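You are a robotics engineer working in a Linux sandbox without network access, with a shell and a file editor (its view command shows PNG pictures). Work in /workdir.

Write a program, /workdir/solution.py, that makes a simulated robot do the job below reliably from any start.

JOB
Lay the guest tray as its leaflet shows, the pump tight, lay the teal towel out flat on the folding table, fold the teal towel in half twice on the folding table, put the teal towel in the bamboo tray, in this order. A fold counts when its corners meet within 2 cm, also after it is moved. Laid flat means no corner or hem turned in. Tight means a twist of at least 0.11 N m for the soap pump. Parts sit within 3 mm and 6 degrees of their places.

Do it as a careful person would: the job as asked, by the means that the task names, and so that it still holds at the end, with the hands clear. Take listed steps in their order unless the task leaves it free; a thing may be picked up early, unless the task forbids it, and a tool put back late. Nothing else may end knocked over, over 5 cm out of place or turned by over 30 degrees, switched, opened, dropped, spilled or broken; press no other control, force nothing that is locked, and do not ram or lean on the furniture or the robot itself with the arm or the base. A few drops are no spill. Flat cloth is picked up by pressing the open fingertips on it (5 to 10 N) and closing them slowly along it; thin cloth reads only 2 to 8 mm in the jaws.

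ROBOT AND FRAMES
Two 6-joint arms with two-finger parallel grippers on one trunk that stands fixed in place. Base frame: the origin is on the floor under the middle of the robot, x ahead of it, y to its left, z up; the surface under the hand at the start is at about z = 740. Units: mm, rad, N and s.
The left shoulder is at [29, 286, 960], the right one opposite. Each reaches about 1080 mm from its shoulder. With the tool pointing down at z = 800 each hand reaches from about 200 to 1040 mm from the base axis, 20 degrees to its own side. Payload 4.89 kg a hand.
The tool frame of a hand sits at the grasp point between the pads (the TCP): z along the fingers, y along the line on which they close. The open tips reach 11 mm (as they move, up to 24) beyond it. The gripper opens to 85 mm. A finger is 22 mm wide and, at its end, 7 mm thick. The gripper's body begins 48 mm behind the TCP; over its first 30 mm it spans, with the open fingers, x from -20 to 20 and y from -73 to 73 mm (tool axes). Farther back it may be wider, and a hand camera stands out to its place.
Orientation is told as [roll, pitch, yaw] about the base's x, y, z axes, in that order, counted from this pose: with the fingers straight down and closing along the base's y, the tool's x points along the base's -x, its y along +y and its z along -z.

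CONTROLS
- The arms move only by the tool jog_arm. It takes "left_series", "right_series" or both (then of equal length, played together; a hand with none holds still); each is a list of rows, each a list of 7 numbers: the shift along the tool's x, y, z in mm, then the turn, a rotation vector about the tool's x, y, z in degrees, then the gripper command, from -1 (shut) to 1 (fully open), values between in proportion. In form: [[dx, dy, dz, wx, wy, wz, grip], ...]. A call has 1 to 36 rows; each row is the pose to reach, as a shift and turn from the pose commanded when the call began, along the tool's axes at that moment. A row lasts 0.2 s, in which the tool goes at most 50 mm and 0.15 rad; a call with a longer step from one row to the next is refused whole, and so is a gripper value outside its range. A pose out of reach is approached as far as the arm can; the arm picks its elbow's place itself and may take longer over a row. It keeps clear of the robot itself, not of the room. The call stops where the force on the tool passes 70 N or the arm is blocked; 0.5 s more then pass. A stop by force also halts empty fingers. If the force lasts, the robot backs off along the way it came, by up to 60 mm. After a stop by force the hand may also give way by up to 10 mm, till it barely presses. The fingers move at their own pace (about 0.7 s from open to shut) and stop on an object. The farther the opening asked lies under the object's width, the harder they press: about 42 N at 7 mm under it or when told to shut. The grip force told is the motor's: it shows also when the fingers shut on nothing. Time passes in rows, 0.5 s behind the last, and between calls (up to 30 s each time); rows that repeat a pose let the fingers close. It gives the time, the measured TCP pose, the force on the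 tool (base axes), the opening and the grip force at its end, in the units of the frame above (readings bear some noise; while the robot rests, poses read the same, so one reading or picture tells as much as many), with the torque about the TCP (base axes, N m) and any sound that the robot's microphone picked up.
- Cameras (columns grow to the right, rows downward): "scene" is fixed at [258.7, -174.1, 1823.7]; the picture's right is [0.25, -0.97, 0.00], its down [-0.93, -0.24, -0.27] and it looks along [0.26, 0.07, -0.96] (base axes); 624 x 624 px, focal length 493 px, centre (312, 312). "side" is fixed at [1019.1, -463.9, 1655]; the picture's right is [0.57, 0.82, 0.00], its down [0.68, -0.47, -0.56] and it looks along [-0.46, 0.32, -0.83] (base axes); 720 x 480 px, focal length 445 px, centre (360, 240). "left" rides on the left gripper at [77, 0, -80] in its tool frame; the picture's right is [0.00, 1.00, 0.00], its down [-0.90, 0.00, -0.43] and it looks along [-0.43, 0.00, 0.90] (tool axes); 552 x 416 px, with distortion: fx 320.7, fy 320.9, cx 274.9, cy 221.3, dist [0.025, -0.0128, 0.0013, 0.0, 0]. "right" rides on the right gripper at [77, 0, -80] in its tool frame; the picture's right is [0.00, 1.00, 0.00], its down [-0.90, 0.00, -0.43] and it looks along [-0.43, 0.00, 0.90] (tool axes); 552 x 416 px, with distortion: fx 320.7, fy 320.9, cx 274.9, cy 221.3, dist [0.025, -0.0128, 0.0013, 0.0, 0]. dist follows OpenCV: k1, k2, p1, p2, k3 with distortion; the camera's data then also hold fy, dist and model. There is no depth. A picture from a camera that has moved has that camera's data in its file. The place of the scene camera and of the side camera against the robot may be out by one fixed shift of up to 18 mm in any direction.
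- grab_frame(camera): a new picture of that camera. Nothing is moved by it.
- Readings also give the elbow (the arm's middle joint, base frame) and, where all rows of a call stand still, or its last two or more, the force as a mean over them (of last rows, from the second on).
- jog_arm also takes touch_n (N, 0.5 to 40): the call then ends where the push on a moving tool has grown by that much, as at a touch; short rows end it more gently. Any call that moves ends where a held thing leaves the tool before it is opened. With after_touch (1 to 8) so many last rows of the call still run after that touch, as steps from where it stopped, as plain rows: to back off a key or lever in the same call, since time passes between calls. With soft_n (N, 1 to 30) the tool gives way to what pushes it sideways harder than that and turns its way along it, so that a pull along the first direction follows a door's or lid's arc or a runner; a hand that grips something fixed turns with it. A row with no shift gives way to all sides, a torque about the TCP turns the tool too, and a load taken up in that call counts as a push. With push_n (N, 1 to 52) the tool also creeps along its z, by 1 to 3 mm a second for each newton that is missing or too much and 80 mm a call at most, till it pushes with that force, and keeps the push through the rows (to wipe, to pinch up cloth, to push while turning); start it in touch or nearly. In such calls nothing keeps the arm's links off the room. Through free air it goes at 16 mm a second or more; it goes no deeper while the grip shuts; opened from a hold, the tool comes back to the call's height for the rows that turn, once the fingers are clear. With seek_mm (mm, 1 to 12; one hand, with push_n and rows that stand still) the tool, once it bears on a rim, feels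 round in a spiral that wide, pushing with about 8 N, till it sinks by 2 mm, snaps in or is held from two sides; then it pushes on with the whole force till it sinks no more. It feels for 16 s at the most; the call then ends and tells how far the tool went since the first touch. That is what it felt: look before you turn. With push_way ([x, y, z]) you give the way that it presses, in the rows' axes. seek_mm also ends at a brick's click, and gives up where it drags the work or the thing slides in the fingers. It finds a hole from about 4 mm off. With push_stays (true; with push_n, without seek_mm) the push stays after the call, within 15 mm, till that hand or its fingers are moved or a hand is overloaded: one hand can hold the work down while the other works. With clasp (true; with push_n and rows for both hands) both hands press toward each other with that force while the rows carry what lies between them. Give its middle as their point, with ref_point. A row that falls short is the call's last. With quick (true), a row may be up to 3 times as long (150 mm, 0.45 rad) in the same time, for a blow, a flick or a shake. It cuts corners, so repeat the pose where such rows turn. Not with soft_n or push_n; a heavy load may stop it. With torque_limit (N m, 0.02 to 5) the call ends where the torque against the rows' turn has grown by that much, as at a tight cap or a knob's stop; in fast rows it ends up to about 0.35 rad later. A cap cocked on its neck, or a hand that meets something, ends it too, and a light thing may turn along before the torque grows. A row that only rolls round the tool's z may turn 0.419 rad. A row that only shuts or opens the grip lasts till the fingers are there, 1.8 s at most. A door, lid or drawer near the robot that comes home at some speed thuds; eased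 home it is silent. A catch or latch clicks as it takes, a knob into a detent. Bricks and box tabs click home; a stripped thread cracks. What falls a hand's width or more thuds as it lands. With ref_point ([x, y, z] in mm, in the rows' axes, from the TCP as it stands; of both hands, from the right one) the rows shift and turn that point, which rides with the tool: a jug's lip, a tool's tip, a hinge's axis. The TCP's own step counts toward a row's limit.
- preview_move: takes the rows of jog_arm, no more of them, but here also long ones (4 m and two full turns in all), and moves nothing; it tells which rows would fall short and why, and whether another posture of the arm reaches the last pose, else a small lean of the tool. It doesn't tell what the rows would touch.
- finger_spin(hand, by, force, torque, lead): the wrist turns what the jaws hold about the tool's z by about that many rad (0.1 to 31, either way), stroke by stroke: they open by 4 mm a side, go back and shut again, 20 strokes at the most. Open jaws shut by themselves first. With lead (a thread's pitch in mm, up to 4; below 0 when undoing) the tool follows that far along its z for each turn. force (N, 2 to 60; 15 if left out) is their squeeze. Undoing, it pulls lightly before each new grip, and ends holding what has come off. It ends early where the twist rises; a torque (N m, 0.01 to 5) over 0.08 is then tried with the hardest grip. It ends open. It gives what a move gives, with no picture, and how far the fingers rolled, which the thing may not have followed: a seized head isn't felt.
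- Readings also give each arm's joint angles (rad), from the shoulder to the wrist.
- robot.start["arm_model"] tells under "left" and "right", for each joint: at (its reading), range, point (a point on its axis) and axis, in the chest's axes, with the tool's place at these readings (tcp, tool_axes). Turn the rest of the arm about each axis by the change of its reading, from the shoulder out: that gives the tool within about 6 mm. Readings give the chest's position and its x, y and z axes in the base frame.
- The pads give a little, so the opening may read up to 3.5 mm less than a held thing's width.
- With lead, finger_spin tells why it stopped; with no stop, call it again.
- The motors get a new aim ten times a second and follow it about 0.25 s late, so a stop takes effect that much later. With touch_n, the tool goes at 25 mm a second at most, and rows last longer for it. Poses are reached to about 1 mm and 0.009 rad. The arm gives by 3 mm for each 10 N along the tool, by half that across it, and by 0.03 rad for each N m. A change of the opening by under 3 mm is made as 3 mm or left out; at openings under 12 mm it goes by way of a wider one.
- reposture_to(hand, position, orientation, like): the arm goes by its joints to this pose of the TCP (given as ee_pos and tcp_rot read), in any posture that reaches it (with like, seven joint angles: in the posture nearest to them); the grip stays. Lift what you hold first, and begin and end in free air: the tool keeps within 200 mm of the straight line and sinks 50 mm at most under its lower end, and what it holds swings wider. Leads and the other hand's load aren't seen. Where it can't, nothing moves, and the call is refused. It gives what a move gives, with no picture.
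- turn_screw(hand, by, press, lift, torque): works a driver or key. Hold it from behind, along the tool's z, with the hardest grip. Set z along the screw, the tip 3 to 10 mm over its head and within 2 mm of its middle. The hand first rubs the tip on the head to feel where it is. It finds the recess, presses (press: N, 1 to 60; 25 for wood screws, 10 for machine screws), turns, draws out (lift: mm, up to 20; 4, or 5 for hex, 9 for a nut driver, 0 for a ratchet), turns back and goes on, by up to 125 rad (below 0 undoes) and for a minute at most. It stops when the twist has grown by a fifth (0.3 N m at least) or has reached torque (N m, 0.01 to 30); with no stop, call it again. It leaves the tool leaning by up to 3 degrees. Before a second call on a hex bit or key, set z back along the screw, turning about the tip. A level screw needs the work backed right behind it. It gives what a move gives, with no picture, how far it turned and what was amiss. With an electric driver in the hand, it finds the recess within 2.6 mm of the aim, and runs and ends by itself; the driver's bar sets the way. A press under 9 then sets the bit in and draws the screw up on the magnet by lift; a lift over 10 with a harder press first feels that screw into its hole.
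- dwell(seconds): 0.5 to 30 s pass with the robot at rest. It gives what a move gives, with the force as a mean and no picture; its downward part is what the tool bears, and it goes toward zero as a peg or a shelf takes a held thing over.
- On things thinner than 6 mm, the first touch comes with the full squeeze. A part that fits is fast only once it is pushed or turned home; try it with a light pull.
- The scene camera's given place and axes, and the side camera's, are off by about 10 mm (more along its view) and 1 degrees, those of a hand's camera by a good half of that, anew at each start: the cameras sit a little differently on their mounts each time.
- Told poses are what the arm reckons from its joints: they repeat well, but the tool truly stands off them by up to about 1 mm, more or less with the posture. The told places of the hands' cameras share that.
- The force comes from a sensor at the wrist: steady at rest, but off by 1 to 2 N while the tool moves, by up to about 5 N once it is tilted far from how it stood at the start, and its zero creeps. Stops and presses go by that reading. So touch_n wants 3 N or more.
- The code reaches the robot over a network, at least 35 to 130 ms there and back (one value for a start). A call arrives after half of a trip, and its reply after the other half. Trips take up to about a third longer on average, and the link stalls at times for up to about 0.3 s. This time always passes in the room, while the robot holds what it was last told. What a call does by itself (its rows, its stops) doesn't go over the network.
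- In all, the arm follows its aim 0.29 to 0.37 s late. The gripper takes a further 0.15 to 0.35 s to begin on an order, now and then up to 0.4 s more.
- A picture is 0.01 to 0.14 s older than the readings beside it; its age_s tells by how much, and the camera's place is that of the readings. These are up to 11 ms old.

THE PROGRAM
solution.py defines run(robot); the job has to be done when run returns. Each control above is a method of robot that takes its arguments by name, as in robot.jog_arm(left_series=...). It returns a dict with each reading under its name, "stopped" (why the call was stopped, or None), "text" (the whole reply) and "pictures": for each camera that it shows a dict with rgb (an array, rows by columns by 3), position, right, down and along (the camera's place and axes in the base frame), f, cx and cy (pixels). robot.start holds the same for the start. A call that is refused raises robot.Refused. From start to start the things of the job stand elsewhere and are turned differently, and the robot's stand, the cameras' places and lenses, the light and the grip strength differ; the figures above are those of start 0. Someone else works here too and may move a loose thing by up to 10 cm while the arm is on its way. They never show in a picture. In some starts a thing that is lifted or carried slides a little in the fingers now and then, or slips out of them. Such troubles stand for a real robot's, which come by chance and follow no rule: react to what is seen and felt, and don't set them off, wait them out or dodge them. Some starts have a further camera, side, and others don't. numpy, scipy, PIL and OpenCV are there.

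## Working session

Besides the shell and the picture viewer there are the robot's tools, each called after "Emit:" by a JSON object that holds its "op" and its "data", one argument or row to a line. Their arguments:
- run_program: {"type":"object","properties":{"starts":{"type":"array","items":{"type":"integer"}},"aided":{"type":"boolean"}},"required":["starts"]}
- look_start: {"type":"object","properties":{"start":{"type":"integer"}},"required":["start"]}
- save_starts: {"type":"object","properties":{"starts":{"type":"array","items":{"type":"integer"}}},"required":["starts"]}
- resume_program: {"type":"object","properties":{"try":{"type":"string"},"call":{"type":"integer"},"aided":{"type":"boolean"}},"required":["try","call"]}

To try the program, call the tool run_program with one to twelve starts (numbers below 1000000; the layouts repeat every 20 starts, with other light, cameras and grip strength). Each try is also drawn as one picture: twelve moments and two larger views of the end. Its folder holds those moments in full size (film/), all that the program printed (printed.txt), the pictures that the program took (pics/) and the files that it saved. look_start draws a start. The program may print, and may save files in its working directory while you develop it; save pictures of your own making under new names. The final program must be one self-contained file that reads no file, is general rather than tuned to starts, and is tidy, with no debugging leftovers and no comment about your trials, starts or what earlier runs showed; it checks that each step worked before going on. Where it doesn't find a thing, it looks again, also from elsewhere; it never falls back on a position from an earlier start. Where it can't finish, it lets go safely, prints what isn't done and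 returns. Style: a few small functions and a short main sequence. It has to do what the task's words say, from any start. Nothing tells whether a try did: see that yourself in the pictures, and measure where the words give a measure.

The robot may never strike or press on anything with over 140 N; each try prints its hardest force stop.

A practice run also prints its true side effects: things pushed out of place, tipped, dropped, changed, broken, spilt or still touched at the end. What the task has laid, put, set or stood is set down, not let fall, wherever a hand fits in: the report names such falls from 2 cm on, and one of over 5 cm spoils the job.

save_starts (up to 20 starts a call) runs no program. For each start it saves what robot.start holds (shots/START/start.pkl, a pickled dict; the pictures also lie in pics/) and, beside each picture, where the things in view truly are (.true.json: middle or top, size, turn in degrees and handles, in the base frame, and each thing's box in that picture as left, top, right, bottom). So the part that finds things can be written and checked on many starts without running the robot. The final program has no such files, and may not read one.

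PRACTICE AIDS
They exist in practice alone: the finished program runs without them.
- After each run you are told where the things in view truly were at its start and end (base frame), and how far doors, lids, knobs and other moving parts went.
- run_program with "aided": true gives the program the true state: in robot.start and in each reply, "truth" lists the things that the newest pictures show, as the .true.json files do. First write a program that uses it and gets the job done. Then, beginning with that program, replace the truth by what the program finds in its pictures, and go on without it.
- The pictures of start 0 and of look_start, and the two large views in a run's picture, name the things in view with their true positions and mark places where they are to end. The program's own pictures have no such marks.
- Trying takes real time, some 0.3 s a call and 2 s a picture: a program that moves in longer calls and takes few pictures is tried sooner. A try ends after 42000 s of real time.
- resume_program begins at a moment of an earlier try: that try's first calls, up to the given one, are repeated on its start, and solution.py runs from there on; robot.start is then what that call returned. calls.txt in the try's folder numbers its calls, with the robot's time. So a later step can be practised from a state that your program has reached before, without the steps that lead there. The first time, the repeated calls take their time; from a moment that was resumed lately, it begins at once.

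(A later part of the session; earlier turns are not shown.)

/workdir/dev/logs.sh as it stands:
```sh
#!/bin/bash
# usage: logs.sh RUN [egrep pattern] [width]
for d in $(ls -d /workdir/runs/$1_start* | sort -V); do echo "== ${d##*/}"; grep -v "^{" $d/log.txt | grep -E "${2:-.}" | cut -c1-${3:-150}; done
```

Emit:
{"op": "run_program", "data": {
  "starts": [41,43,45,49,50,52,53,55,56,59],
  "aided": true
}}

```text
start 41: the program ran to its end; ended at 924 s after 457 calls; force stops 0; side effects: none; picture: runs/019_start41/film.png
truly, at the start (base frame, mm): bamboo tray middle [641.0, -248.0, 750.0], turned -90.0 degrees; square soap bottle middle [674.0, 443.0, 788.0], turned -90.0 degrees; soap dish middle [589.0, 408.0, 757.0], turned -90.0 degrees; guest soap middle [512.0, 407.0, 755.0], turned -90.0 degrees; soap pump middle [465.0, 342.0, 769.0], turned 43.0 degrees; teal towel middle [681.0, 30.0, 764.0], its own corners [[700.0, 43.0, 743.0], [793.0, 69.0, 751.0], [671.0, -39.0, 763.0], [541.0, 83.0, 743.0]], 23% lying open; folding table top [840.0, -180.0, 740.0], turned -90.0 degrees; bamboo tray top [595.0, -248.0, 745.0], turned -90.0 degrees; soap things tray middle [594.0, 408.0, 773.0], turned -90.0 degrees
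truly, at the end (base frame, mm): bamboo tray middle [639.0, -251.0, 750.0], turned -89.0 degrees; square soap bottle middle [749.0, -190.0, 789.0], turned -91.0 degrees; soap dish middle [751.0, -292.0, 758.0], turned -89.0 degrees; guest soap middle [750.0, -292.0, 778.0], turned -89.0 degrees; soap pump middle [742.0, -185.0, 818.0], turned -128.0 degrees; teal towel middle [681.0, 30.0, 764.0], its own corners [[700.0, 43.0, 743.0], [793.0, 69.0, 751.0], [671.0, -39.0, 763.0], [541.0, 83.0, 743.0]], 23% lying open; folding table top [840.0, -180.0, 740.0], turned -90.0 degrees; bamboo tray top [593.0, -252.0, 745.0], turned -89.0 degrees

start 43: the program ran to its end; ended at 994 s after 446 calls; force stops 0; side effects: none; picture: runs/019_start43/film.png
truly, at the start (base frame, mm): bamboo tray middle [552.0, -538.0, 750.0], turned -103.0 degrees; square soap bottle middle [579.0, 249.0, 788.0], turned -88.0 degrees; soap dish middle [495.0, 211.0, 757.0], turned -88.0 degrees; guest soap middle [418.0, 209.0, 755.0], turned -88.0 degrees; soap pump middle [561.0, 100.0, 751.0], turned -106.0 degrees; teal towel middle [532.0, -57.0, 761.0], its own corners [[549.0, -54.0, 743.0], [646.0, -55.0, 751.0], [513.0, -12.0, 774.0], [406.0, 32.0, 743.0]], 25% lying open; folding table top [740.0, -380.0, 740.0], turned -90.0 degrees; bamboo tray top [507.0, -527.0, 745.0], turned -103.0 degrees; soap things tray middle [500.0, 212.0, 773.0], turned -88.0 degrees; guest tray leaflet middle [938.0, -193.0, 873.0], turned -93.0 degrees
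truly, at the end (base frame, mm): bamboo tray middle [555.0, -538.0, 750.0], turned -102.0 degrees; square soap bottle middle [676.0, -502.0, 789.0], turned -104.0 degrees; soap dish middle [656.0, -602.0, 758.0], turned -102.0 degrees; guest soap middle [656.0, -602.0, 778.0], turned -102.0 degrees; soap pump middle [672.0, -495.0, 818.0], turned -156.0 degrees; teal towel middle [532.0, -57.0, 761.0], its own corners [[549.0, -54.0, 743.0], [646.0, -55.0, 751.0], [513.0, -12.0, 774.0], [406.0, 32.0, 743.0]], 25% lying open; folding table top [740.0, -380.0, 740.0], turned -90.0 degrees; bamboo tray top [510.0, -529.0, 745.0], turned -102.0 degrees; yellow t-shirt middle [783.0, -951.0, 772.0], its own corners (two of the hem, then the upper outer ends) [[704.0, -955.0, 741.0], [776.0, -947.0, 741.0], [832.0, -1050.0, 741.0], [728.0, -874.0, 741.0]], the middle of its top edge [867.0, -974.0, 745.0], 21% lying open

start 45: the program ran to its end; ended at 875 s after 422 calls; force stops 0; side effects: none; picture: runs/019_start45/film.png
truly, at the start (base frame, mm): bamboo tray middle [512.0, -409.0, 750.0], turned -72.0 degrees; square soap bottle middle [516.0, 247.0, 788.0], turned -89.0 degrees; soap dish middle [432.0, 211.0, 757.0], turned -89.0 degrees; guest soap middle [355.0, 209.0, 755.0], turned -89.0 degrees; soap pump middle [440.0, 295.0, 752.0], turned -165.0 degrees; teal towel middle [503.0, -156.0, 763.0], its own corners [[525.0, -144.0, 743.0], [618.0, -119.0, 754.0], [506.0, -240.0, 768.0], [369.0, -94.0, 743.0]], 24% lying open; folding table top [690.0, -380.0, 740.0], turned -90.0 degrees; bamboo tray top [469.0, -423.0, 745.0], turned -72.0 degrees; soap things tray middle [437.0, 211.0, 773.0], turned -89.0 degrees;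 guest tray leaflet middle [879.0, -168.0, 873.0], turned -81.0 degrees
truly, at the end (base frame, mm): bamboo tray middle [519.0, -417.0, 750.0], turned -66.0 degrees; square soap bottle middle [596.0, -317.0, 789.0], turned -68.0 degrees; soap dish middle [637.0, -410.0, 758.0], turned -66.0 degrees; guest soap middle [639.0, -411.0, 778.0], turned -66.0 degrees; soap pump middle [588.0, -314.0, 818.0], turned -114.0 degrees; teal towel middle [503.0, -156.0, 763.0], its own corners [[525.0, -144.0, 743.0], [618.0, -119.0, 754.0], [506.0, -240.0, 768.0], [369.0, -94.0, 743.0]], 24% lying open; folding table top [690.0, -380.0, 740.0], turned -90.0 degrees; bamboo tray top [477.0, -436.0, 745.0], turned -66.0 degrees; guest tray leaflet middle [879.0, -168.0, 873.0], turned -81.0 degrees

start 49: the program ran to its end; ended at 1046 s after 506 calls; force stops 0; side effects: none; picture: runs/019_start49/film.png
truly, at the start (base frame, mm): bamboo tray middle [488.0, -331.0, 750.0], turned -79.0 degrees; square soap bottle middle [525.0, 402.0, 788.0], turned -93.0 degrees; soap dish middle [439.0, 372.0, 757.0], turned -93.0 degrees; guest soap middle [362.0, 375.0, 755.0], turned -93.0 degrees; soap pump middle [496.0, 294.0, 771.0], turned -126.0 degrees; teal towel middle [495.0, 67.0, 762.0], its own corners [[514.0, 72.0, 743.0], [614.0, 75.0, 754.0], [448.0, 101.0, 784.0], [375.0, 160.0, 743.0]], 23% lying open; folding table top [690.0, -230.0, 740.0], turned -90.0 degrees; bamboo tray top [443.0, -339.0, 745.0], turned -79.0 degrees; soap things tray middle [444.0, 371.0, 773.0], turned -93.0 degrees; guest tray leaflet middle [846.0, -35.0, 873.0], turned -86.0 degrees
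truly, at the end (base frame, mm): bamboo tray middle [488.0, -334.0, 750.0], turned -77.0 degrees; square soap bottle middle [583.0, -250.0, 789.0], turned -79.0 degrees; soap dish middle [605.0, -350.0, 758.0], turned -77.0 degrees; guest soap middle [604.0, -350.0, 778.0], turned -77.0 degrees; soap pump middle [577.0, -244.0, 818.0], turned -139.0 degrees; teal towel middle [495.0, 67.0, 762.0], its own corners [[514.0, 72.0, 743.0], [614.0, 75.0, 754.0], [448.0, 101.0, 784.0], [375.0, 160.0, 743.0]], 23% lying open; folding table top [690.0, -230.0, 740.0], turned -90.0 degrees; bamboo tray top [443.0, -344.0, 745.0], turned -77.0 degrees; guest tray leaflet middle [849.0, -72.0, 873.0], turned -87.0 degrees

start 50: the program ran to its end; ended at 1114 s after 537 calls; force stops 0; side effects: none; picture: runs/019_start50/film.png
truly, at the start (base frame, mm): bamboo tray middle [568.0, -358.0, 750.0], turned -83.0 degrees; square soap bottle middle [572.0, 416.0, 788.0], turned -91.0 degrees; soap dish middle [486.0, 383.0, 757.0], turned -91.0 degrees; guest soap middle [409.0, 384.0, 755.0], turned -91.0 degrees; soap pump middle [358.0, 326.0, 768.0], turned 60.0 degrees; teal towel middle [575.0, 21.0, 761.0], its own corners [[593.0, 26.0, 743.0], [689.0, 51.0, 754.0], [540.0, 47.0, 778.0], [436.0, 93.0, 743.0]], 25% lying open; folding table top [740.0, -230.0, 740.0], turned -90.0 degrees; bamboo tray top [522.0, -363.0, 745.0], turned -83.0 degrees; soap things tray middle [491.0, 382.0, 773.0], turned -91.0 degrees; guest tray leaflet middle [925.0, -31.0, 873.0], turned -100.0 degrees
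truly, at the end (base frame, mm): bamboo tray middle [569.0, -356.0, 750.0], turned -84.0 degrees; square soap bottle middle [672.0, -284.0, 789.0], turned -86.0 degrees; soap dish middle [683.0, -386.0, 758.0], turned -84.0 degrees; guest soap middle [683.0, -386.0, 778.0], turned -85.0 degrees; soap pump middle [664.0, -284.0, 818.0], turned -93.0 degrees; teal towel middle [575.0, 21.0, 761.0], its own corners [[593.0, 26.0, 743.0], [689.0, 51.0, 754.0], [540.0, 47.0, 778.0], [436.0, 93.0, 743.0]], 25% lying open; folding table top [740.0, -230.0, 740.0], turned -90.0 degrees; bamboo tray top [523.0, -361.0, 745.0], turned -84.0 degrees

start 52: the program ran to its end; ended at 869 s after 425 calls; force stops 0; side effects: none; picture: runs/019_start52/film.png
truly, at the start (base frame, mm): bamboo tray middle [610.0, -301.0, 750.0], turned -66.0 degrees; square soap bottle middle [617.0, 405.0, 788.0], turned -87.0 degrees; soap dish middle [534.0, 365.0, 757.0], turned -87.0 degrees; guest soap middle [457.0, 361.0, 755.0], turned -87.0 degrees; soap pump middle [612.0, 335.0, 801.0], turned -87.0 degrees; teal towel middle [653.0, 56.0, 761.0], its own corners [[669.0, 63.0, 743.0], [767.0, 72.0, 753.0], [628.0, 90.0, 776.0], [525.0, 145.0, 743.0]], 25% lying open; folding table top [790.0, -230.0, 740.0], turned -90.0 degrees; bamboo tray top [568.0, -320.0, 745.0], turned -66.0 degrees; soap things tray middle [539.0, 366.0, 773.0], turned -87.0 degrees
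truly, at the end (base frame, mm): bamboo tray middle [608.0, -294.0, 750.0], turned -67.0 degrees; square soap bottle middle [688.0, -196.0, 789.0], turned -70.0 degrees; soap dish middle [726.0, -291.0, 758.0], turned -67.0 degrees; guest soap middle [727.0, -291.0, 778.0], turned -68.0 degrees; soap pump middle [679.0, -195.0, 818.0], turned -98.0 degrees; teal towel middle [653.0, 56.0, 761.0], its own corners [[669.0, 63.0, 743.0], [767.0, 72.0, 753.0], [628.0, 90.0, 776.0], [525.0, 145.0, 743.0]], 25% lying open; folding table top [790.0, -230.0, 740.0], turned -90.0 degrees; bamboo tray top [566.0, -312.0, 745.0], turned -67.0 degrees; guest tray leaflet middle [966.0, -26.0, 873.0], turned -84.0 degrees

start 53: the program ran to its end; ended at 1029 s after 462 calls; force stops 0; side effects: none; picture: runs/019_start53/film.png
truly, at the start (base frame, mm): bamboo tray middle [632.0, -351.0, 750.0], turned -93.0 degrees; square soap bottle middle [685.0, 298.0, 788.0], turned -89.0 degrees; soap dish middle [601.0, 261.0, 757.0], turned -89.0 degrees; guest soap middle [524.0, 260.0, 755.0], turned -89.0 degrees; soap pump middle [448.0, 303.0, 751.0], turned 173.0 degrees; teal towel middle [662.0, -31.0, 762.0], its own corners [[682.0, -26.0, 743.0], [782.0, -23.0, 752.0], [614.0, 7.0, 788.0], [544.0, 60.0, 743.0]], 24% lying open; folding table top [840.0, -330.0, 740.0], turned -90.0 degrees; bamboo tray top [586.0, -349.0, 745.0], turned -93.0 degrees; soap things tray middle [606.0, 262.0, 773.0], turned -89.0 degrees
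truly, at the end (base frame, mm): bamboo tray middle [639.0, -359.0, 750.0], turned -89.0 degrees; square soap bottle middle [748.0, -297.0, 789.0], turned -89.0 degrees; soap dish middle [750.0, -398.0, 758.0], turned -88.0 degrees; guest soap middle [752.0, -398.0, 778.0], turned -88.0 degrees; soap pump middle [741.0, -292.0, 818.0], turned -129.0 degrees; teal towel middle [662.0, -31.0, 762.0], its own corners [[682.0, -26.0, 743.0], [782.0, -23.0, 752.0], [614.0, 7.0, 788.0], [544.0, 60.0, 743.0]], 24% lying open; folding table top [840.0, -330.0, 740.0], turned -90.0 degrees; bamboo tray top [593.0, -360.0, 745.0], turned -89.0 degrees; guest tray leaflet middle [1021.0, -127.0, 873.0], turned -91.0 degrees

start 55: the program ran to its end; ended at 791 s after 349 calls; force stops 0; side effects: none; picture: runs/019_start55/film.png
truly, at the start (base frame, mm): bamboo tray middle [566.0, -337.0, 750.0], turned -76.0 degrees; square soap bottle middle [570.0, 450.0, 788.0], turned -90.0 degrees; soap dish middle [484.0, 416.0, 757.0], turned -90.0 degrees; guest soap middle [407.0, 416.0, 755.0], turned -90.0 degrees; soap pump middle [561.0, 380.0, 801.0], turned -90.0 degrees; teal towel middle [579.0, 85.0, 761.0], its own corners [[599.0, 90.0, 742.0], [697.0, 114.0, 755.0], [534.0, 109.0, 779.0], [437.0, 151.0, 743.0]], 24% lying open; folding table top [740.0, -180.0, 740.0], turned -90.0 degrees; bamboo tray top [521.0, -348.0, 745.0], turned -76.0 degrees; soap things tray middle [489.0, 416.0, 773.0], turned -90.0 degrees; guest tray leaflet middle [905.0, 4.0, 873.0], turned -82.0 degrees
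truly, at the end (base frame, mm): bamboo tray middle [566.0, -336.0, 750.0], turned -76.0 degrees; square soap bottle middle [661.0, -249.0, 804.0], turned 69.0 degrees; soap dish middle [484.0, 416.0, 757.0], turned -90.0 degrees; guest soap middle [407.0, 417.0, 755.0], turned -90.0 degrees; soap pump middle [658.0, -241.0, 838.0], turned -153.0 degrees; teal towel middle [579.0, 85.0, 761.0], its own corners [[599.0, 90.0, 742.0], [697.0, 114.0, 755.0], [534.0, 109.0, 779.0], [437.0, 151.0, 743.0]], 24% lying open; folding table top [740.0, -180.0, 740.0], turned -90.0 degrees; bamboo tray top [521.0, -347.0, 745.0], turned -76.0 degrees; guest tray leaflet middle [905.0, 4.0, 873.0], turned -82.0 degrees

start 56: the program ran to its end; ended at 1057 s after 472 calls; force stops 0; side effects: none; picture: runs/019_start56/film.png
truly, at the start (base frame, mm): bamboo tray middle [517.0, -446.0, 750.0], turned -74.0 degrees; square soap bottle middle [520.0, 291.0, 788.0], turned -93.0 degrees; soap dish middle [434.0, 260.0, 757.0], turned -93.0 degrees; guest soap middle [357.0, 263.0, 755.0], turned -93.0 degrees; soap pump middle [367.0, 316.0, 770.0], turned -70.0 degrees; teal towel middle [491.0, 14.0, 761.0], its own corners [[510.0, 18.0, 742.0], [611.0, 30.0, 755.0], [455.0, 44.0, 780.0], [359.0, 92.0, 743.0]], 24% lying open; folding table top [690.0, -280.0, 740.0], turned -90.0 degrees; bamboo tray top [473.0, -459.0, 745.0], turned -74.0 degrees; soap things tray middle [439.0, 260.0, 773.0], turned -93.0 degrees; guest tray leaflet middle [871.0, -71.0, 873.0], turned -89.0 degrees
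truly, at the end (base frame, mm): bamboo tray middle [517.0, -447.0, 750.0], turned -73.0 degrees; square soap bottle middle [605.0, -356.0, 789.0], turned -75.0 degrees; soap dish middle [635.0, -454.0, 758.0], turned -73.0 degrees; guest soap middle [635.0, -454.0, 778.0], turned -73.0 degrees; soap pump middle [598.0, -351.0, 818.0], turned -126.0 degrees; teal towel middle [491.0, 14.0, 761.0], its own corners [[510.0, 18.0, 742.0], [611.0, 30.0, 755.0], [455.0, 44.0, 780.0], [359.0, 92.0, 743.0]], 24% lying open; folding table top [690.0, -280.0, 740.0], turned -90.0 degrees; bamboo tray top [474.0, -461.0, 745.0], turned -73.0 degrees

start 59: the program ran to its end; ended at 596 s after 277 calls; force stops 0; side effects: none; picture: runs/019_start59/film.png
truly, at the start (base frame, mm): bamboo tray middle [551.0, -213.0, 750.0], turned -85.0 degrees; square soap bottle middle [567.0, 448.0, 788.0], turned -88.0 degrees; soap dish middle [484.0, 410.0, 757.0], turned -88.0 degrees; guest soap middle [407.0, 407.0, 755.0], turned -88.0 degrees; soap pump middle [542.0, 305.0, 751.0], turned -101.0 degrees; teal towel middle [599.0, 98.0, 764.0], its own corners [[618.0, 108.0, 743.0], [713.0, 125.0, 752.0], [582.0, 28.0, 769.0], [469.0, 178.0, 743.0]], 24% lying open; folding table top [740.0, -180.0, 740.0], turned -90.0 degrees; bamboo tray top [505.0, -217.0, 745.0], turned -85.0 degrees; soap things tray middle [489.0, 410.0, 773.0], turned -88.0 degrees; guest tray leaflet middle [872.0, 30.0, 873.0], turned -88.0 degrees
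truly, at the end (base frame, mm): bamboo tray middle [551.0, -213.0, 750.0], turned -85.0 degrees; square soap bottle middle [657.0, -145.0, 789.0], turned -87.0 degrees; soap dish middle [665.0, -246.0, 758.0], turned -86.0 degrees; guest soap middle [665.0, -246.0, 778.0], turned -85.0 degrees; soap pump middle [648.0, -146.0, 818.0], turned -82.0 degrees; teal towel middle [599.0, 98.0, 764.0], its own corners [[618.0, 108.0, 743.0], [713.0, 125.0, 752.0], [582.0, 28.0, 769.0], [469.0, 178.0, 743.0]], 24% lying open; folding table top [740.0, -180.0, 740.0], turned -90.0 degrees; bamboo tray top [505.0, -217.0, 745.0], turned -85.0 degrees; guest tray leaflet middle [872.0, 30.0, 873.0], turned -88.0 degrees
```

```bash
cd /workdir; dev/logs.sh 019 "trouble|FAILED|DONE|dropped|True$|on bottle|met|width|inserted|lying grip" 95 | sed 's/the commanded.*//' | grep -v "stroke.*False"
```

```text
== 019_start41
 113.6 inserted bottle [0.09, -0.29, 0.5]
 174.6 lying grip 58 True 14.34
 232.1 dropped [0.33, -0.27, -1.5] [-0.4, -0.4, 0.9]
 310.9 stroke 725.19 [-0.67, 0.43, -0.6] 0.19 True
 331.7 on bottle [-0.44, -0.84, 27.0] -49.44 0.56
 443.1 dropped [-0.06, 0.19, 5.1] [-0.5, 0.2, 1.3]
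 523.7 stroke 719.58 [-0.96, 0.39, -0.4] 0.18 True
 544.5 on bottle [0.16, -0.33, 27.0] -25.01 0.56
 654.6 dropped [0.12, -0.07, 5.0] [-1.0, -0.5, -0.5]
 726.1 stroke 719.29 [-0.48, 0.33, -0.2] 0.19 True
 746.8 on bottle [0.63, 0.16, 27.0] -38.08 0.55
 816.9 inserted dish [0.54, -0.13, 1.0]
 906.5 inserted soap [-1.05, 0.24, 1.2]
 923.9 DONE
== 019_start43
  85.2 inserted bottle [0.08, -0.27, 12.8]
 179.7 lying grip 58 True 4.57
 186.4 lying grip 30 False 14.75
 265.7 lying grip 58 False 13.45
 315.7 dropped [-0.12, -0.12, -0.1] [-0.6, -0.2, 0.5]
 407.1 stroke 751.95 [-0.52, 0.78, -0.7] 0.17 True
 428.9 on bottle [0.25, 0.87, 27.0] -28.95 0.54
 546.1 dropped [0.11, 0.24, 5.0] [-0.5, -0.9, 0.7]
 626.1 stroke 718.26 [-0.69, -0.36, -1.4] 0.19 True
 647.7 on bottle [0.72, 0.23, 27.0] -40.95 0.58
 774.4 dropped [-0.18, 0.02, 5.5] [-1.3, -1.2, 0.1]
 852.0 stroke 726.97 [-0.08, -0.18, -1.1] 0.19 True
 873.4 on bottle [0.01, 0.4, 27.0] -55.17 0.55
 919.7 inserted dish [0.02, -0.45, 13.9]
 976.5 inserted soap [-0.09, -0.0, 1.0]
 994.3 DONE
== 019_start45
  86.8 inserted bottle [0.24, -0.44, 0.3]
 160.0 lying grip 58 False 14.0
 211.1 dropped [-0.33, -0.19, 5.7] [0.1, 0.1, 0.9]
 302.2 stroke 731.9 [-0.73, 0.01, -0.7] 0.17 True
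 324.5 on bottle [0.07, 0.65, 27.0] -24.76 0.5
 433.5 dropped [-0.2, -0.04, 0.8] [0.4, -0.5, 0.9]
 518.3 stroke 727.6 [-0.5, 0.46, 0.0] 0.18 True
 540.7 on bottle [-0.41, 0.74, 27.0] -63.74 0.53
 653.9 dropped [-0.14, -0.83, 1.1] [0.6, -0.6, 1.1]
 739.6 stroke 721.98 [-0.74, -0.23, -0.9] 0.16 True
 762.0 on bottle [1.22, -0.3, 27.0] -42.32 0.5
 802.3 inserted dish [-0.74, 0.44, 1.1]
 856.0 inserted soap [0.31, -0.58, 0.9]
 875.0 DONE
== 019_start49
  81.5 inserted bottle [0.8, -0.59, 1.3]
 157.4 lying grip 58 True 13.4
 169.2 trouble mount_pump the arm does not get there
 344.6 lying grip 58 False 14.72
 396.1 dropped [-0.72, -0.46, -1.4] [0.5, -0.8, 0.5]
 476.4 stroke 728.17 [-0.62, -0.06, -0.7] 0.19 True
 497.6 on bottle [-0.04, 0.85, 27.0] -55.47 0.55
 604.1 dropped [-0.15, -0.02, 5.1] [-0.4, -0.4, 1.1]
 693.2 stroke 738.31 [0.85, -0.42, -0.9] 0.19 True
 714.9 on bottle [0.31, 0.48, 27.0] -16.54 0.56
 822.5 dropped [-0.19, -0.0, 2.0] [-0.2, -0.3, 0.1]
 913.9 stroke 737.63 [0.11, -0.1, -1.1] 0.37 True
 935.8 on bottle [0.14, 0.5, 27.0] -62.89 0.56
 975.3 inserted dish [-0.25, -0.22, 6.3]
1028.0 inserted soap [0.33, -0.17, 0.2]
1046.0 DONE
== 019_start50
  74.9 trouble lay_part stopped in row 3 (left hand): the held thing left the tool; the command
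 174.9 inserted bottle [-0.45, -0.07, 20.2]
 252.8 lying grip 58 False 15.52
 305.9 dropped [0.04, -0.35, 1.3] [-0.3, -0.2, 0.7]
 383.0 stroke 718.43 [-0.86, 0.45, -0.6] 0.19 True
 405.0 on bottle [-0.59, 0.31, 27.0] -13.35 0.46
 516.6 dropped [-0.14, 0.31, 1.9] [-0.4, -0.7, 0.5]
 594.2 stroke 729.83 [-0.44, 0.11, -0.5] 0.22 True
 616.0 on bottle [-0.69, 0.86, 27.0] -57.41 0.61
 729.9 dropped [0.28, 0.08, 4.7] [0.3, 0.3, 1.0]
 811.8 stroke 719.41 [-0.72, 0.08, -0.6] 0.2 True
 833.6 on bottle [-0.69, 0.23, 27.0] -9.45 0.52
 903.4 trouble lay_part stopped in row 4 (right hand): the held thing left the tool; the comman
 958.7 inserted dish [0.08, -0.17, 1.3]
 998.2 trouble lay_part the fingers met something on their way down
1042.6 trouble lay_part stopped in row 4 (right hand): the held thing left the tool; the comman
1095.3 inserted soap [-0.14, 0.18, -0.9]
1113.6 DONE
== 019_start52
  85.4 inserted bottle [0.16, -0.65, 14.1]
 175.4 dropped [0.01, -0.18, 4.1] [-0.6, 0.1, 1.4]
 262.0 stroke 744.79 [0.41, -0.68, -0.9] 0.18 True
 289.9 on bottle [-0.78, 0.44, 27.0] -10.94 0.53
 402.4 dropped [0.29, 0.07, 5.5] [0.0, 0.5, 0.3]
 479.7 stroke 724.22 [0.89, -0.33, -1.0] 0.18 True
 501.4 on bottle [-0.87, 0.13, 27.0] -52.19 0.51
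 617.1 dropped [0.4, 0.51, 5.3] [-0.5, 0.1, 0.7]
 699.9 stroke 724.16 [0.2, -0.19, 0.3] 0.19 True
 721.7 on bottle [0.12, -0.5, 27.0] -33.36 0.5
 797.8 inserted dish [0.32, -0.28, 0.1]
 850.1 inserted soap [0.73, -0.25, -1.0]
 868.7 DONE
== 019_start53
 130.6 inserted bottle [-0.67, -0.25, 1.7]
 195.9 lying grip 58 True 5.13
 202.6 lying grip 30 False 14.15
 276.6 lying grip 58 False 15.09
 330.7 dropped [0.14, -0.11, -2.1] [0.7, -0.1, 0.1]
 415.3 stroke 724.51 [0.74, -0.11, -0.4] 0.2 True
 437.4 on bottle [0.6, 0.57, 27.0] -55.31 0.51
 553.2 dropped [-0.26, 0.23, 1.9] [-0.1, 0.3, -0.4]
 644.8 stroke 730.52 [-0.56, 0.23, -0.6] 0.19 True
 667.6 on bottle [0.54, 0.59, 27.0] -55.55 0.51
 775.9 dropped [-0.3, 0.46, 5.3] [0.3, 0.1, 0.6]
 869.1 stroke 721.01 [-0.6, -0.24, -0.2] 0.2 True
 891.3 on bottle [-0.08, -0.09, 27.0] -36.99 0.52
 937.7 inserted dish [-0.29, -0.76, 12.7]
1010.2 inserted soap [0.32, -0.1, 1.8]
1028.6 DONE
== 019_start55
 121.1 inserted bottle [-0.2, -0.37, 2.1]
 250.1 lying grip 58 False 15.39
 272.2 met [-0.28, 0.62, -33.72] [-0.44, 2.59, 1.73]
 273.6 trouble mount_pump the right hand met something at the pump
 360.0 lying grip 58 False 15.52
 376.4 met [-0.09, -0.19, -33.12] [0.21, -2.68, 1.45]
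 377.7 trouble mount_pump the right hand met something at the pump
 467.9 lying grip 58 False 14.76
 519.8 dropped [0.14, -0.0, 4.6] [-0.8, -0.1, 1.5]
 628.7 stroke 986.52 [0.14, -1.1, -1.2] 0.2 True
 652.3 on bottle [-0.4, 0.33, 27.0] -101.33 0.56
 764.1 dropped [-0.2, -0.37, 16.9] [-0.9, -0.3, -0.9]
 781.4 width 47.2 30.0
 786.0 trouble mount_pump the fingers did not close on the thing
 791.3 FAILED the fingers did not close on the thing
== 019_start56
  88.5 inserted bottle [-0.23, -0.01, -0.1]
 149.4 lying grip 58 True -5.12
 155.5 lying grip 30 True 1.61
 161.6 lying grip 10 True 7.14
 226.6 lying grip 58 False 15.2
 242.6 trouble mount_pump the arm does not get there
 332.5 lying grip 58 False 14.82
 383.7 dropped [-0.52, 0.21, -1.1] [0.1, -1.5, 0.1]
 473.6 stroke 743.13 [-0.52, 0.41, -0.9] 0.2 True
 496.6 on bottle [-0.01, 0.58, 27.0] -55.03 0.59
 611.1 dropped [0.23, -0.26, 1.7] [-0.5, -0.8, -0.6]
 690.2 stroke 739.57 [-0.07, 0.24, -0.7] 0.17 True
 713.3 on bottle [-0.09, 0.48, 27.0] -66.24 0.58
 836.2 dropped [-0.54, -0.34, 1.6] [0.1, -0.6, -0.4]
 915.2 stroke 728.63 [0.66, -0.24, -1.0] 0.2 True
 937.9 on bottle [-0.17, 0.49, 27.0] -52.32 0.58
 975.3 inserted dish [0.12, -0.03, 0.6]
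1037.7 inserted soap [-0.22, -0.2, 0.2]
1056.7 DONE
== 019_start59
  91.3 inserted bottle [0.37, -0.25, 5.4]
 164.0 lying grip 58 True 5.87
 170.7 lying grip 30 False 15.57
 254.7 lying grip 58 False 14.68
 307.1 dropped [-0.31, 0.11, 5.1] [-0.1, 0.1, 0.5]
 389.8 stroke 721.07 [0.09, 0.21, -0.7] 0.17 True
 411.5 on bottle [0.03, 0.51, 27.0] 4.58 0.47
 487.0 inserted dish [0.44, -0.09, 6.5]
 578.2 inserted soap [0.07, 0.4, 1.1]
 596.1 DONE
```

```bash
cd /workdir && ls && wc -l src/*.py dev/*.py && cat dev/build.sh
```

```text
dev
pics
runs
shots
solution.py
src
start0
view
   57 src/a_base.py
   48 src/b_view.py
  117 src/c_fit.py
  150 src/c_pump.py
   42 src/c_table.py
  165 src/d_rig.py
  105 src/e_survey.py
  123 src/f_parts.py
  224 src/g_pump.py
   22 dev/colors.py
    9 dev/crop.py
   35 dev/dbg.py
   30 dev/ds.py
   11 dev/e1.py
   23 dev/e2.py
   17 dev/e3.py
   68 dev/lib0.py
   79 dev/lib1.py
   16 dev/montage.py
   14 dev/pumps.py
   20 dev/t_cal.py
   12 dev/t_det.py
   11 dev/t_det2.py
    9 dev/t_det3.py
   10 dev/t_map.py
   11 dev/t_pd.py
   20 dev/t_pocket.py
    8 dev/t_pump.py
   13 dev/t_pump2.py
   14 dev/t_pv.py
   22 dev/t_shape.py
   38 dev/t_spout.py
    8 dev/truth_table.py
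 1551 total
#!/bin/bash
cd /workdir
if [ -n "$1" ]; then cat $(ls src/*.py | grep -v z_main) dev/dbg.py "$@" > solution.py; else cat src/*.py > solution.py; fi
python3 -c "import ast;ast.parse(open('/workdir/solution.py').read())"
```

```bash
cd /workdir && cat src/a_base.py src/b_view.py src/c_table.py src/d_rig.py
```

```text
"""Lays the guest tray, flattens and folds the teal towel, and puts it in the bamboo tray."""
from collections import namedtuple
from itertools import combinations, product

import cv2
import numpy as np
from numpy.linalg import norm
from scipy import ndimage
from scipy.optimize import least_squares
from scipy.spatial.transform import Rotation

HANDS = ("left", "right")
TABLE = 740.0
UP = np.array([0.0, 0.0, 1.0])


class Trouble(Exception):
    """A step did not work."""


# ---------------------------------------------------------------- geometry

def unit(v):
    return np.asarray(v, float) / max(norm(v), 1e-9)


def at(xy, z):
    return np.array([xy[0], xy[1], z], float)


def heading(angle):
    return np.array([np.cos(angle), np.sin(angle)])


def bearing(v):
    return np.arctan2(v[1], v[0])


def across(v):
    return np.array([-v[1], v[0]])


def wrap(angle, period=2 * np.pi, near=0.0):
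    return (angle - near + period / 2) % period - period / 2 + near


def turn(vector):
    return Rotation.from_rotvec(vector).as_matrix()


def tool_axes(yaw=0.0, pitch=0.0, roll=0.0):
    return Rotation.from_euler("xyz", [roll, pitch, yaw]).as_matrix() @ np.diag([-1.0, 1.0, -1.0])


def placed(points, pose):
    """Points of a thing's own frame in the base frame; pose is x, y, z of its foot and its yaw."""
    return np.asarray(points, float) @ turn(UP * pose[3]).T + pose[:3]


# ---------------------------------------------------------------- pictures

class View:
    """An undistorted hand-camera picture; mount is the camera's measured offset (mm, rad)."""

    def __init__(self, picture, mount, loaded=False):
        self.focal = np.array([picture["f"], picture.get("fy", picture["f"])])
        self.centre = np.array([picture["cx"], picture["cy"]])
        lens = np.r_[np.c_[np.diag(self.focal), self.centre], [UP]]
        height, width = picture["rgb"].shape[:2]
        maps = cv2.initUndistortRectifyMap(lens, np.array(picture.get("dist", np.zeros(5)), float), None,
                                           lens, (width, height), cv2.CV_32FC1)
        self.rgb = cv2.remap(picture["rgb"].astype(np.float32), *maps, cv2.INTER_LINEAR,
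                             borderMode=cv2.BORDER_REPLICATE)
        self.told = np.array(picture["position"]), np.c_[picture["right"], picture["down"], picture["along"]]
        self.mount = mount
        column, row = maps
        fingers = (row > 215) if loaded else (row > 262) & (abs(column - width / 2) > 100)
        self.clear = ~fingers & (np.minimum(column, row) > 2) & (column < width - 3) & (row < height - 3)

    def frame(self):
        origin, axes = self.told
        return origin + axes @ self.mount[:3], axes @ turn(self.mount[3:])

    def project(self, points):
        origin, axes = self.frame()
        seen = (points - origin) @ axes
        return seen[..., :2] / np.maximum(seen[..., 2:], 1) * self.focal + self.centre

    def scale(self, points):
        """Pixels per mm at these points."""
        origin, axes = self.frame()
        return self.focal[0] / np.maximum((points - origin) @ axes[:, 2], 1)

    def level(self, colour):
        return colour(*self.rgb.transpose(2, 0, 1))

    def on_level(self, pixels, z):
        origin, axes = self.frame()
        flat = (np.asarray(pixels, float) - self.centre) / self.focal
        rays = flat @ axes[:, :2].T + axes[:, 2]
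        return origin + rays * (z - origin[2]) / np.minimum(rays[..., 2:], -0.05)

    def sample(self, image, pixels):
        """Values of an image at a 2-D array of pixels; zero outside it."""
        return cv2.remap(image.astype(np.float32), pixels.astype(np.float32), None, cv2.INTER_LINEAR)


# ---------------------------------------------------------------- the table top

CELL = 4.0
CELLS = table_grid((650, 0), 720, CELL)


def tints(view):
    """Each pixel's log red/green, log blue/green and log brightness."""
    red, green, blue = np.log(cv2.GaussianBlur(view.rgb, (0, 0), 1.0) + 4).transpose(2, 0, 1)
    return np.dstack([red - green, blue - green, green])


def table_tint(tint):
    """The commonest bluish grey among these tints."""
    span = np.arange(-0.35, 0.36, 0.01)
    counts = np.histogram2d(tint[:, 0], tint[:, 1], [span, span])[0] * (span[None, 1:] > span[1:, None])
    best = span[list(peaks(ndimage.gaussian_filter(counts, 2), 5, 1)[0])] + 0.005
    return np.median(tint[norm(tint[:, :2] - best, axis=1) < 0.05], 0)


def bare_cells(view):
    """The cells in which this picture shows the bare table."""
    pixels = view.project(np.insert(CELLS, 2, TABLE, axis=2))
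    tint, seen = view.sample(tints(view), pixels), view.sample(view.clear, pixels) > 0.99
    tint -= table_tint(tint[seen])
    blue = ndimage.uniform_filter(tint[..., 1] - tint[..., 0], 3)
    green = ndimage.uniform_filter(tint[..., 1] + tint[..., 0], 3)
    return seen & (blue > -0.09) & (blue < 0.2) & (abs(green) < 0.16) & (tint[..., 2] < 0.35) & (tint[..., 2] > -0.7)


def bare_table(views):
    """The largest stretch of bare table in these pictures."""
    cells = ndimage.binary_opening(np.any([bare_cells(view) for view in views], 0), iterations=2)
    labels, count = ndimage.label(cells)
    return labels == 1 + np.argmax(np.bincount(labels.ravel(), minlength=count + 2)[1:])


def room(cells):
    """Each cell's distance from the nearest cell that is not among cells."""
    return ndimage.distance_transform_edt(cells) * CELL


# ---------------------------------------------------------------- the arms

CAMERA = np.array([77.0, 0.0, -80.0])
SIDE = {"left": 1, "right": -1}
OTHER = {"left": "right", "right": "left"}
SHOULDER = {hand: np.array([60.0, 420.0 * SIDE[hand]]) for hand in HANDS}
PARK = {hand: np.array([450.0, 600.0 * SIDE[hand], 1150.0]) for hand in HANDS}
CLEAR = TABLE + 190


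def spare_reach(hand, point):
    """How much farther out than point the hand reaches with the tool pointing down."""
    return 925 - (point[..., 2] - TABLE) ** 2 / 1400 - norm(point[..., :2] - SHOULDER[hand], axis=-1)


def nearer_hand(point):
    return "left" if point[1] > 0 else "right"


def swing(hand, point):
    """The tool's yaw at point when the wrist is in the middle of its range."""
    way = point[:2] - SHOULDER[hand]
    return bearing(way) + SIDE[hand] * np.arcsin(min(140 / norm(way), 1))


def tip_reach(opening):
    """How far the fingertips stand beyond the TCP at this opening."""
    return 24 - 13 * (opening / 85) ** 2.2


def split_axes(axes, near):
    """Tool axes as a lean (rotation vector about x and y) and a yaw close to near."""
    normal = np.cross(-UP, axes[:, 2])
    lean = unit(normal) * np.arctan2(norm(normal), -axes[2, 2])
    return np.r_[lean[:2], wrap(bearing(-turn(-lean) @ axes[:, 0]), near=near)]


def view_pose(target, distance, yaw=0.0, lean=0.0):
    """The tool pose from which the camera sees target above the fingers."""
    axes = tool_axes(yaw, lean)
    return target - axes @ (distance * unit([-0.2, 0, 0.98]) + CAMERA), axes


class Rig:
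    """The robot, its latest readings and what it has found out about its cameras and the table."""

    def __init__(self, robot):
        self.robot, self.state = robot, robot.start
        self.opening = {hand: 85.0 for hand in HANDS}
        self.mount = {hand: np.zeros(6) for hand in HANDS}
        self.places, self.bare = {}, None

    def jog(self, **arguments):
        """Tells whether the move ended at a touch that was asked for; any other stop is trouble."""
        self.state = self.robot.jog_arm(**arguments)
        stopped = self.state["stopped"]
        if stopped and ("left the tool" in stopped or not {"touch_n", "torque_limit", "seek_mm"} & set(arguments)):
            raise Trouble(stopped)
        return bool(stopped)

    def steps(self, hand, steps, **options):
        """Plays shifts and turns given in the tool's own axes."""
        return self.jog(**{hand + "_series": [[*step, self.opening[hand] / 42.5 - 1] for step in steps]}, **options)

    def position(self, hand):
        return np.array(self.state[hand + "_ee_pos"], float)

    def axes(self, hand):
        return tool_axes(*self.state[hand + "_tcp_rot"][::-1])

    def yaw(self, hand):
        """The tool's yaw as the joints give it, not wrapped round."""
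        joints = self.state[hand + "_joint angles"]
        return SIDE[hand] * (joints[6] - joints[0])

    def width(self, hand):
        return self.state[hand + "_gripper_width"]

    def force(self, hand):
        return np.array(self.state[hand + "_wrist_force"], float)

    def twisting(self, hand):
        return self.state[hand + "_ft_torque"][2]

    def look(self, hand):
        picture = self.robot.grab_frame(camera=hand)["pictures"][hand]
        return View(picture, self.mount[hand], loaded=self.width(hand) < 80)

    def plan(self, stages, pace):
        """Poses in small steps through stages, each a dict of hand: (position, axes); None keeps a value."""
        hands = list(stages[0])
        now = np.array([np.r_[self.position(hand), split_axes(self.axes(hand), self.yaw(hand))] for hand in hands])
        steps = []
        for stage in stages:
            goal = now.copy()
            for row, hand in zip(goal, hands):
                position, axes = stage[hand]
                row[:3] = row[:3] if position is None else position
                row[3:] = row[3:] if axes is None else split_axes(axes, swing(hand, row))
                row[5] = np.clip(row[5], swing(hand, row) - 3, swing(hand, row) + 3)
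            way = goal - now
            count = max(norm(way[:, :3], axis=1).max() / pace, norm(way[:, 3:], axis=1).max() / 0.11, 1)
            steps += list(np.linspace(now, goal, int(np.ceil(count)) + 1)[1:])
            now = goal
        return {hand: [(s[k, :3], turn(at(s[k, 3:], 0)) @ tool_axes(s[k, 5])) for s in steps]
                for k, hand in enumerate(hands)}

    def rows(self, hand, poses):
        position, axes = self.position(hand), self.axes(hand)
        return [[*(p - position) @ axes, *Rotation.from_matrix(axes.T @ a).as_rotvec(degrees=True),
                 self.opening[hand] / 42.5 - 1] for p, a in poses]

    def follow(self, *stages, pace=45, **options):
        """Moves through the stages; tells whether a touch ended the move."""
        plan = self.plan(stages, pace)
        return any(self.jog(**{hand + "_series": self.rows(hand, plan[hand][first:first + 36]) for hand in plan}, **options)
                   for first in range(0, len(next(iter(plan.values()))), 36))

    def move(self, hand, position=None, axes=None, **options):
        return self.follow({hand: (position, axes)}, **options)

    def shift(self, hand, way, **options):
        return self.move(hand, self.position(hand) + way, **options)

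    def settle(self, hand, position, axes, depth=0.0):
        """Works off the error of the point at this depth along the tool."""
        for _ in range(5):
            now, frame = self.position(hand), self.axes(hand)
            miss = position - now + depth * (axes - frame)[:, 2]
            twist = Rotation.from_matrix(frame.T @ axes).as_rotvec()[2]
            if norm(miss) > 15:
                raise Trouble("the arm does not get there")
            if norm(miss[:2]) < 0.35 and abs(miss[2]) < 1 and abs(twist) < 0.006:
                break
            self.move(hand, now + 0.6 * miss, frame @ turn(UP * 0.6 * twist))

    def grip(self, hand, opening, **options):
        self.opening[hand] = opening
        self.steps(hand, np.zeros((1, 6)), **options)
        return self.width(hand)

    def fly(self, hand, position, axes):
        """Goes up, across and down to a pose."""
        now = self.position(hand)
        high = max(min(now[2], position[2]), CLEAR)
        self.follow({hand: (at(now, max(now[2], high)), None)},
                    {hand: (at(position, max(position[2], high)), axes)}, {hand: (position, axes)})

    def park(self, hand):
        if norm(self.position(hand) - PARK[hand]) > 20:
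            self.fly(hand, PARK[hand], tool_axes())

    def travel(self, hand, position, axes):
        self.park(OTHER[hand])
        self.fly(hand, position, axes)

    def glance(self, hand, target, distance, yaw=0.0, lean=0.0):
        """Takes the hand's camera to where it sees target, and returns its picture."""
        position, axes = view_pose(target, distance, yaw, lean)
        position[:2] += unit(SHOULDER[hand] - position[:2]) * max(0, 10 + 250 * lean - spare_reach(hand, position))
        self.opening[hand] = 85
        self.travel(hand, position, axes)
        return self.look(hand)
```

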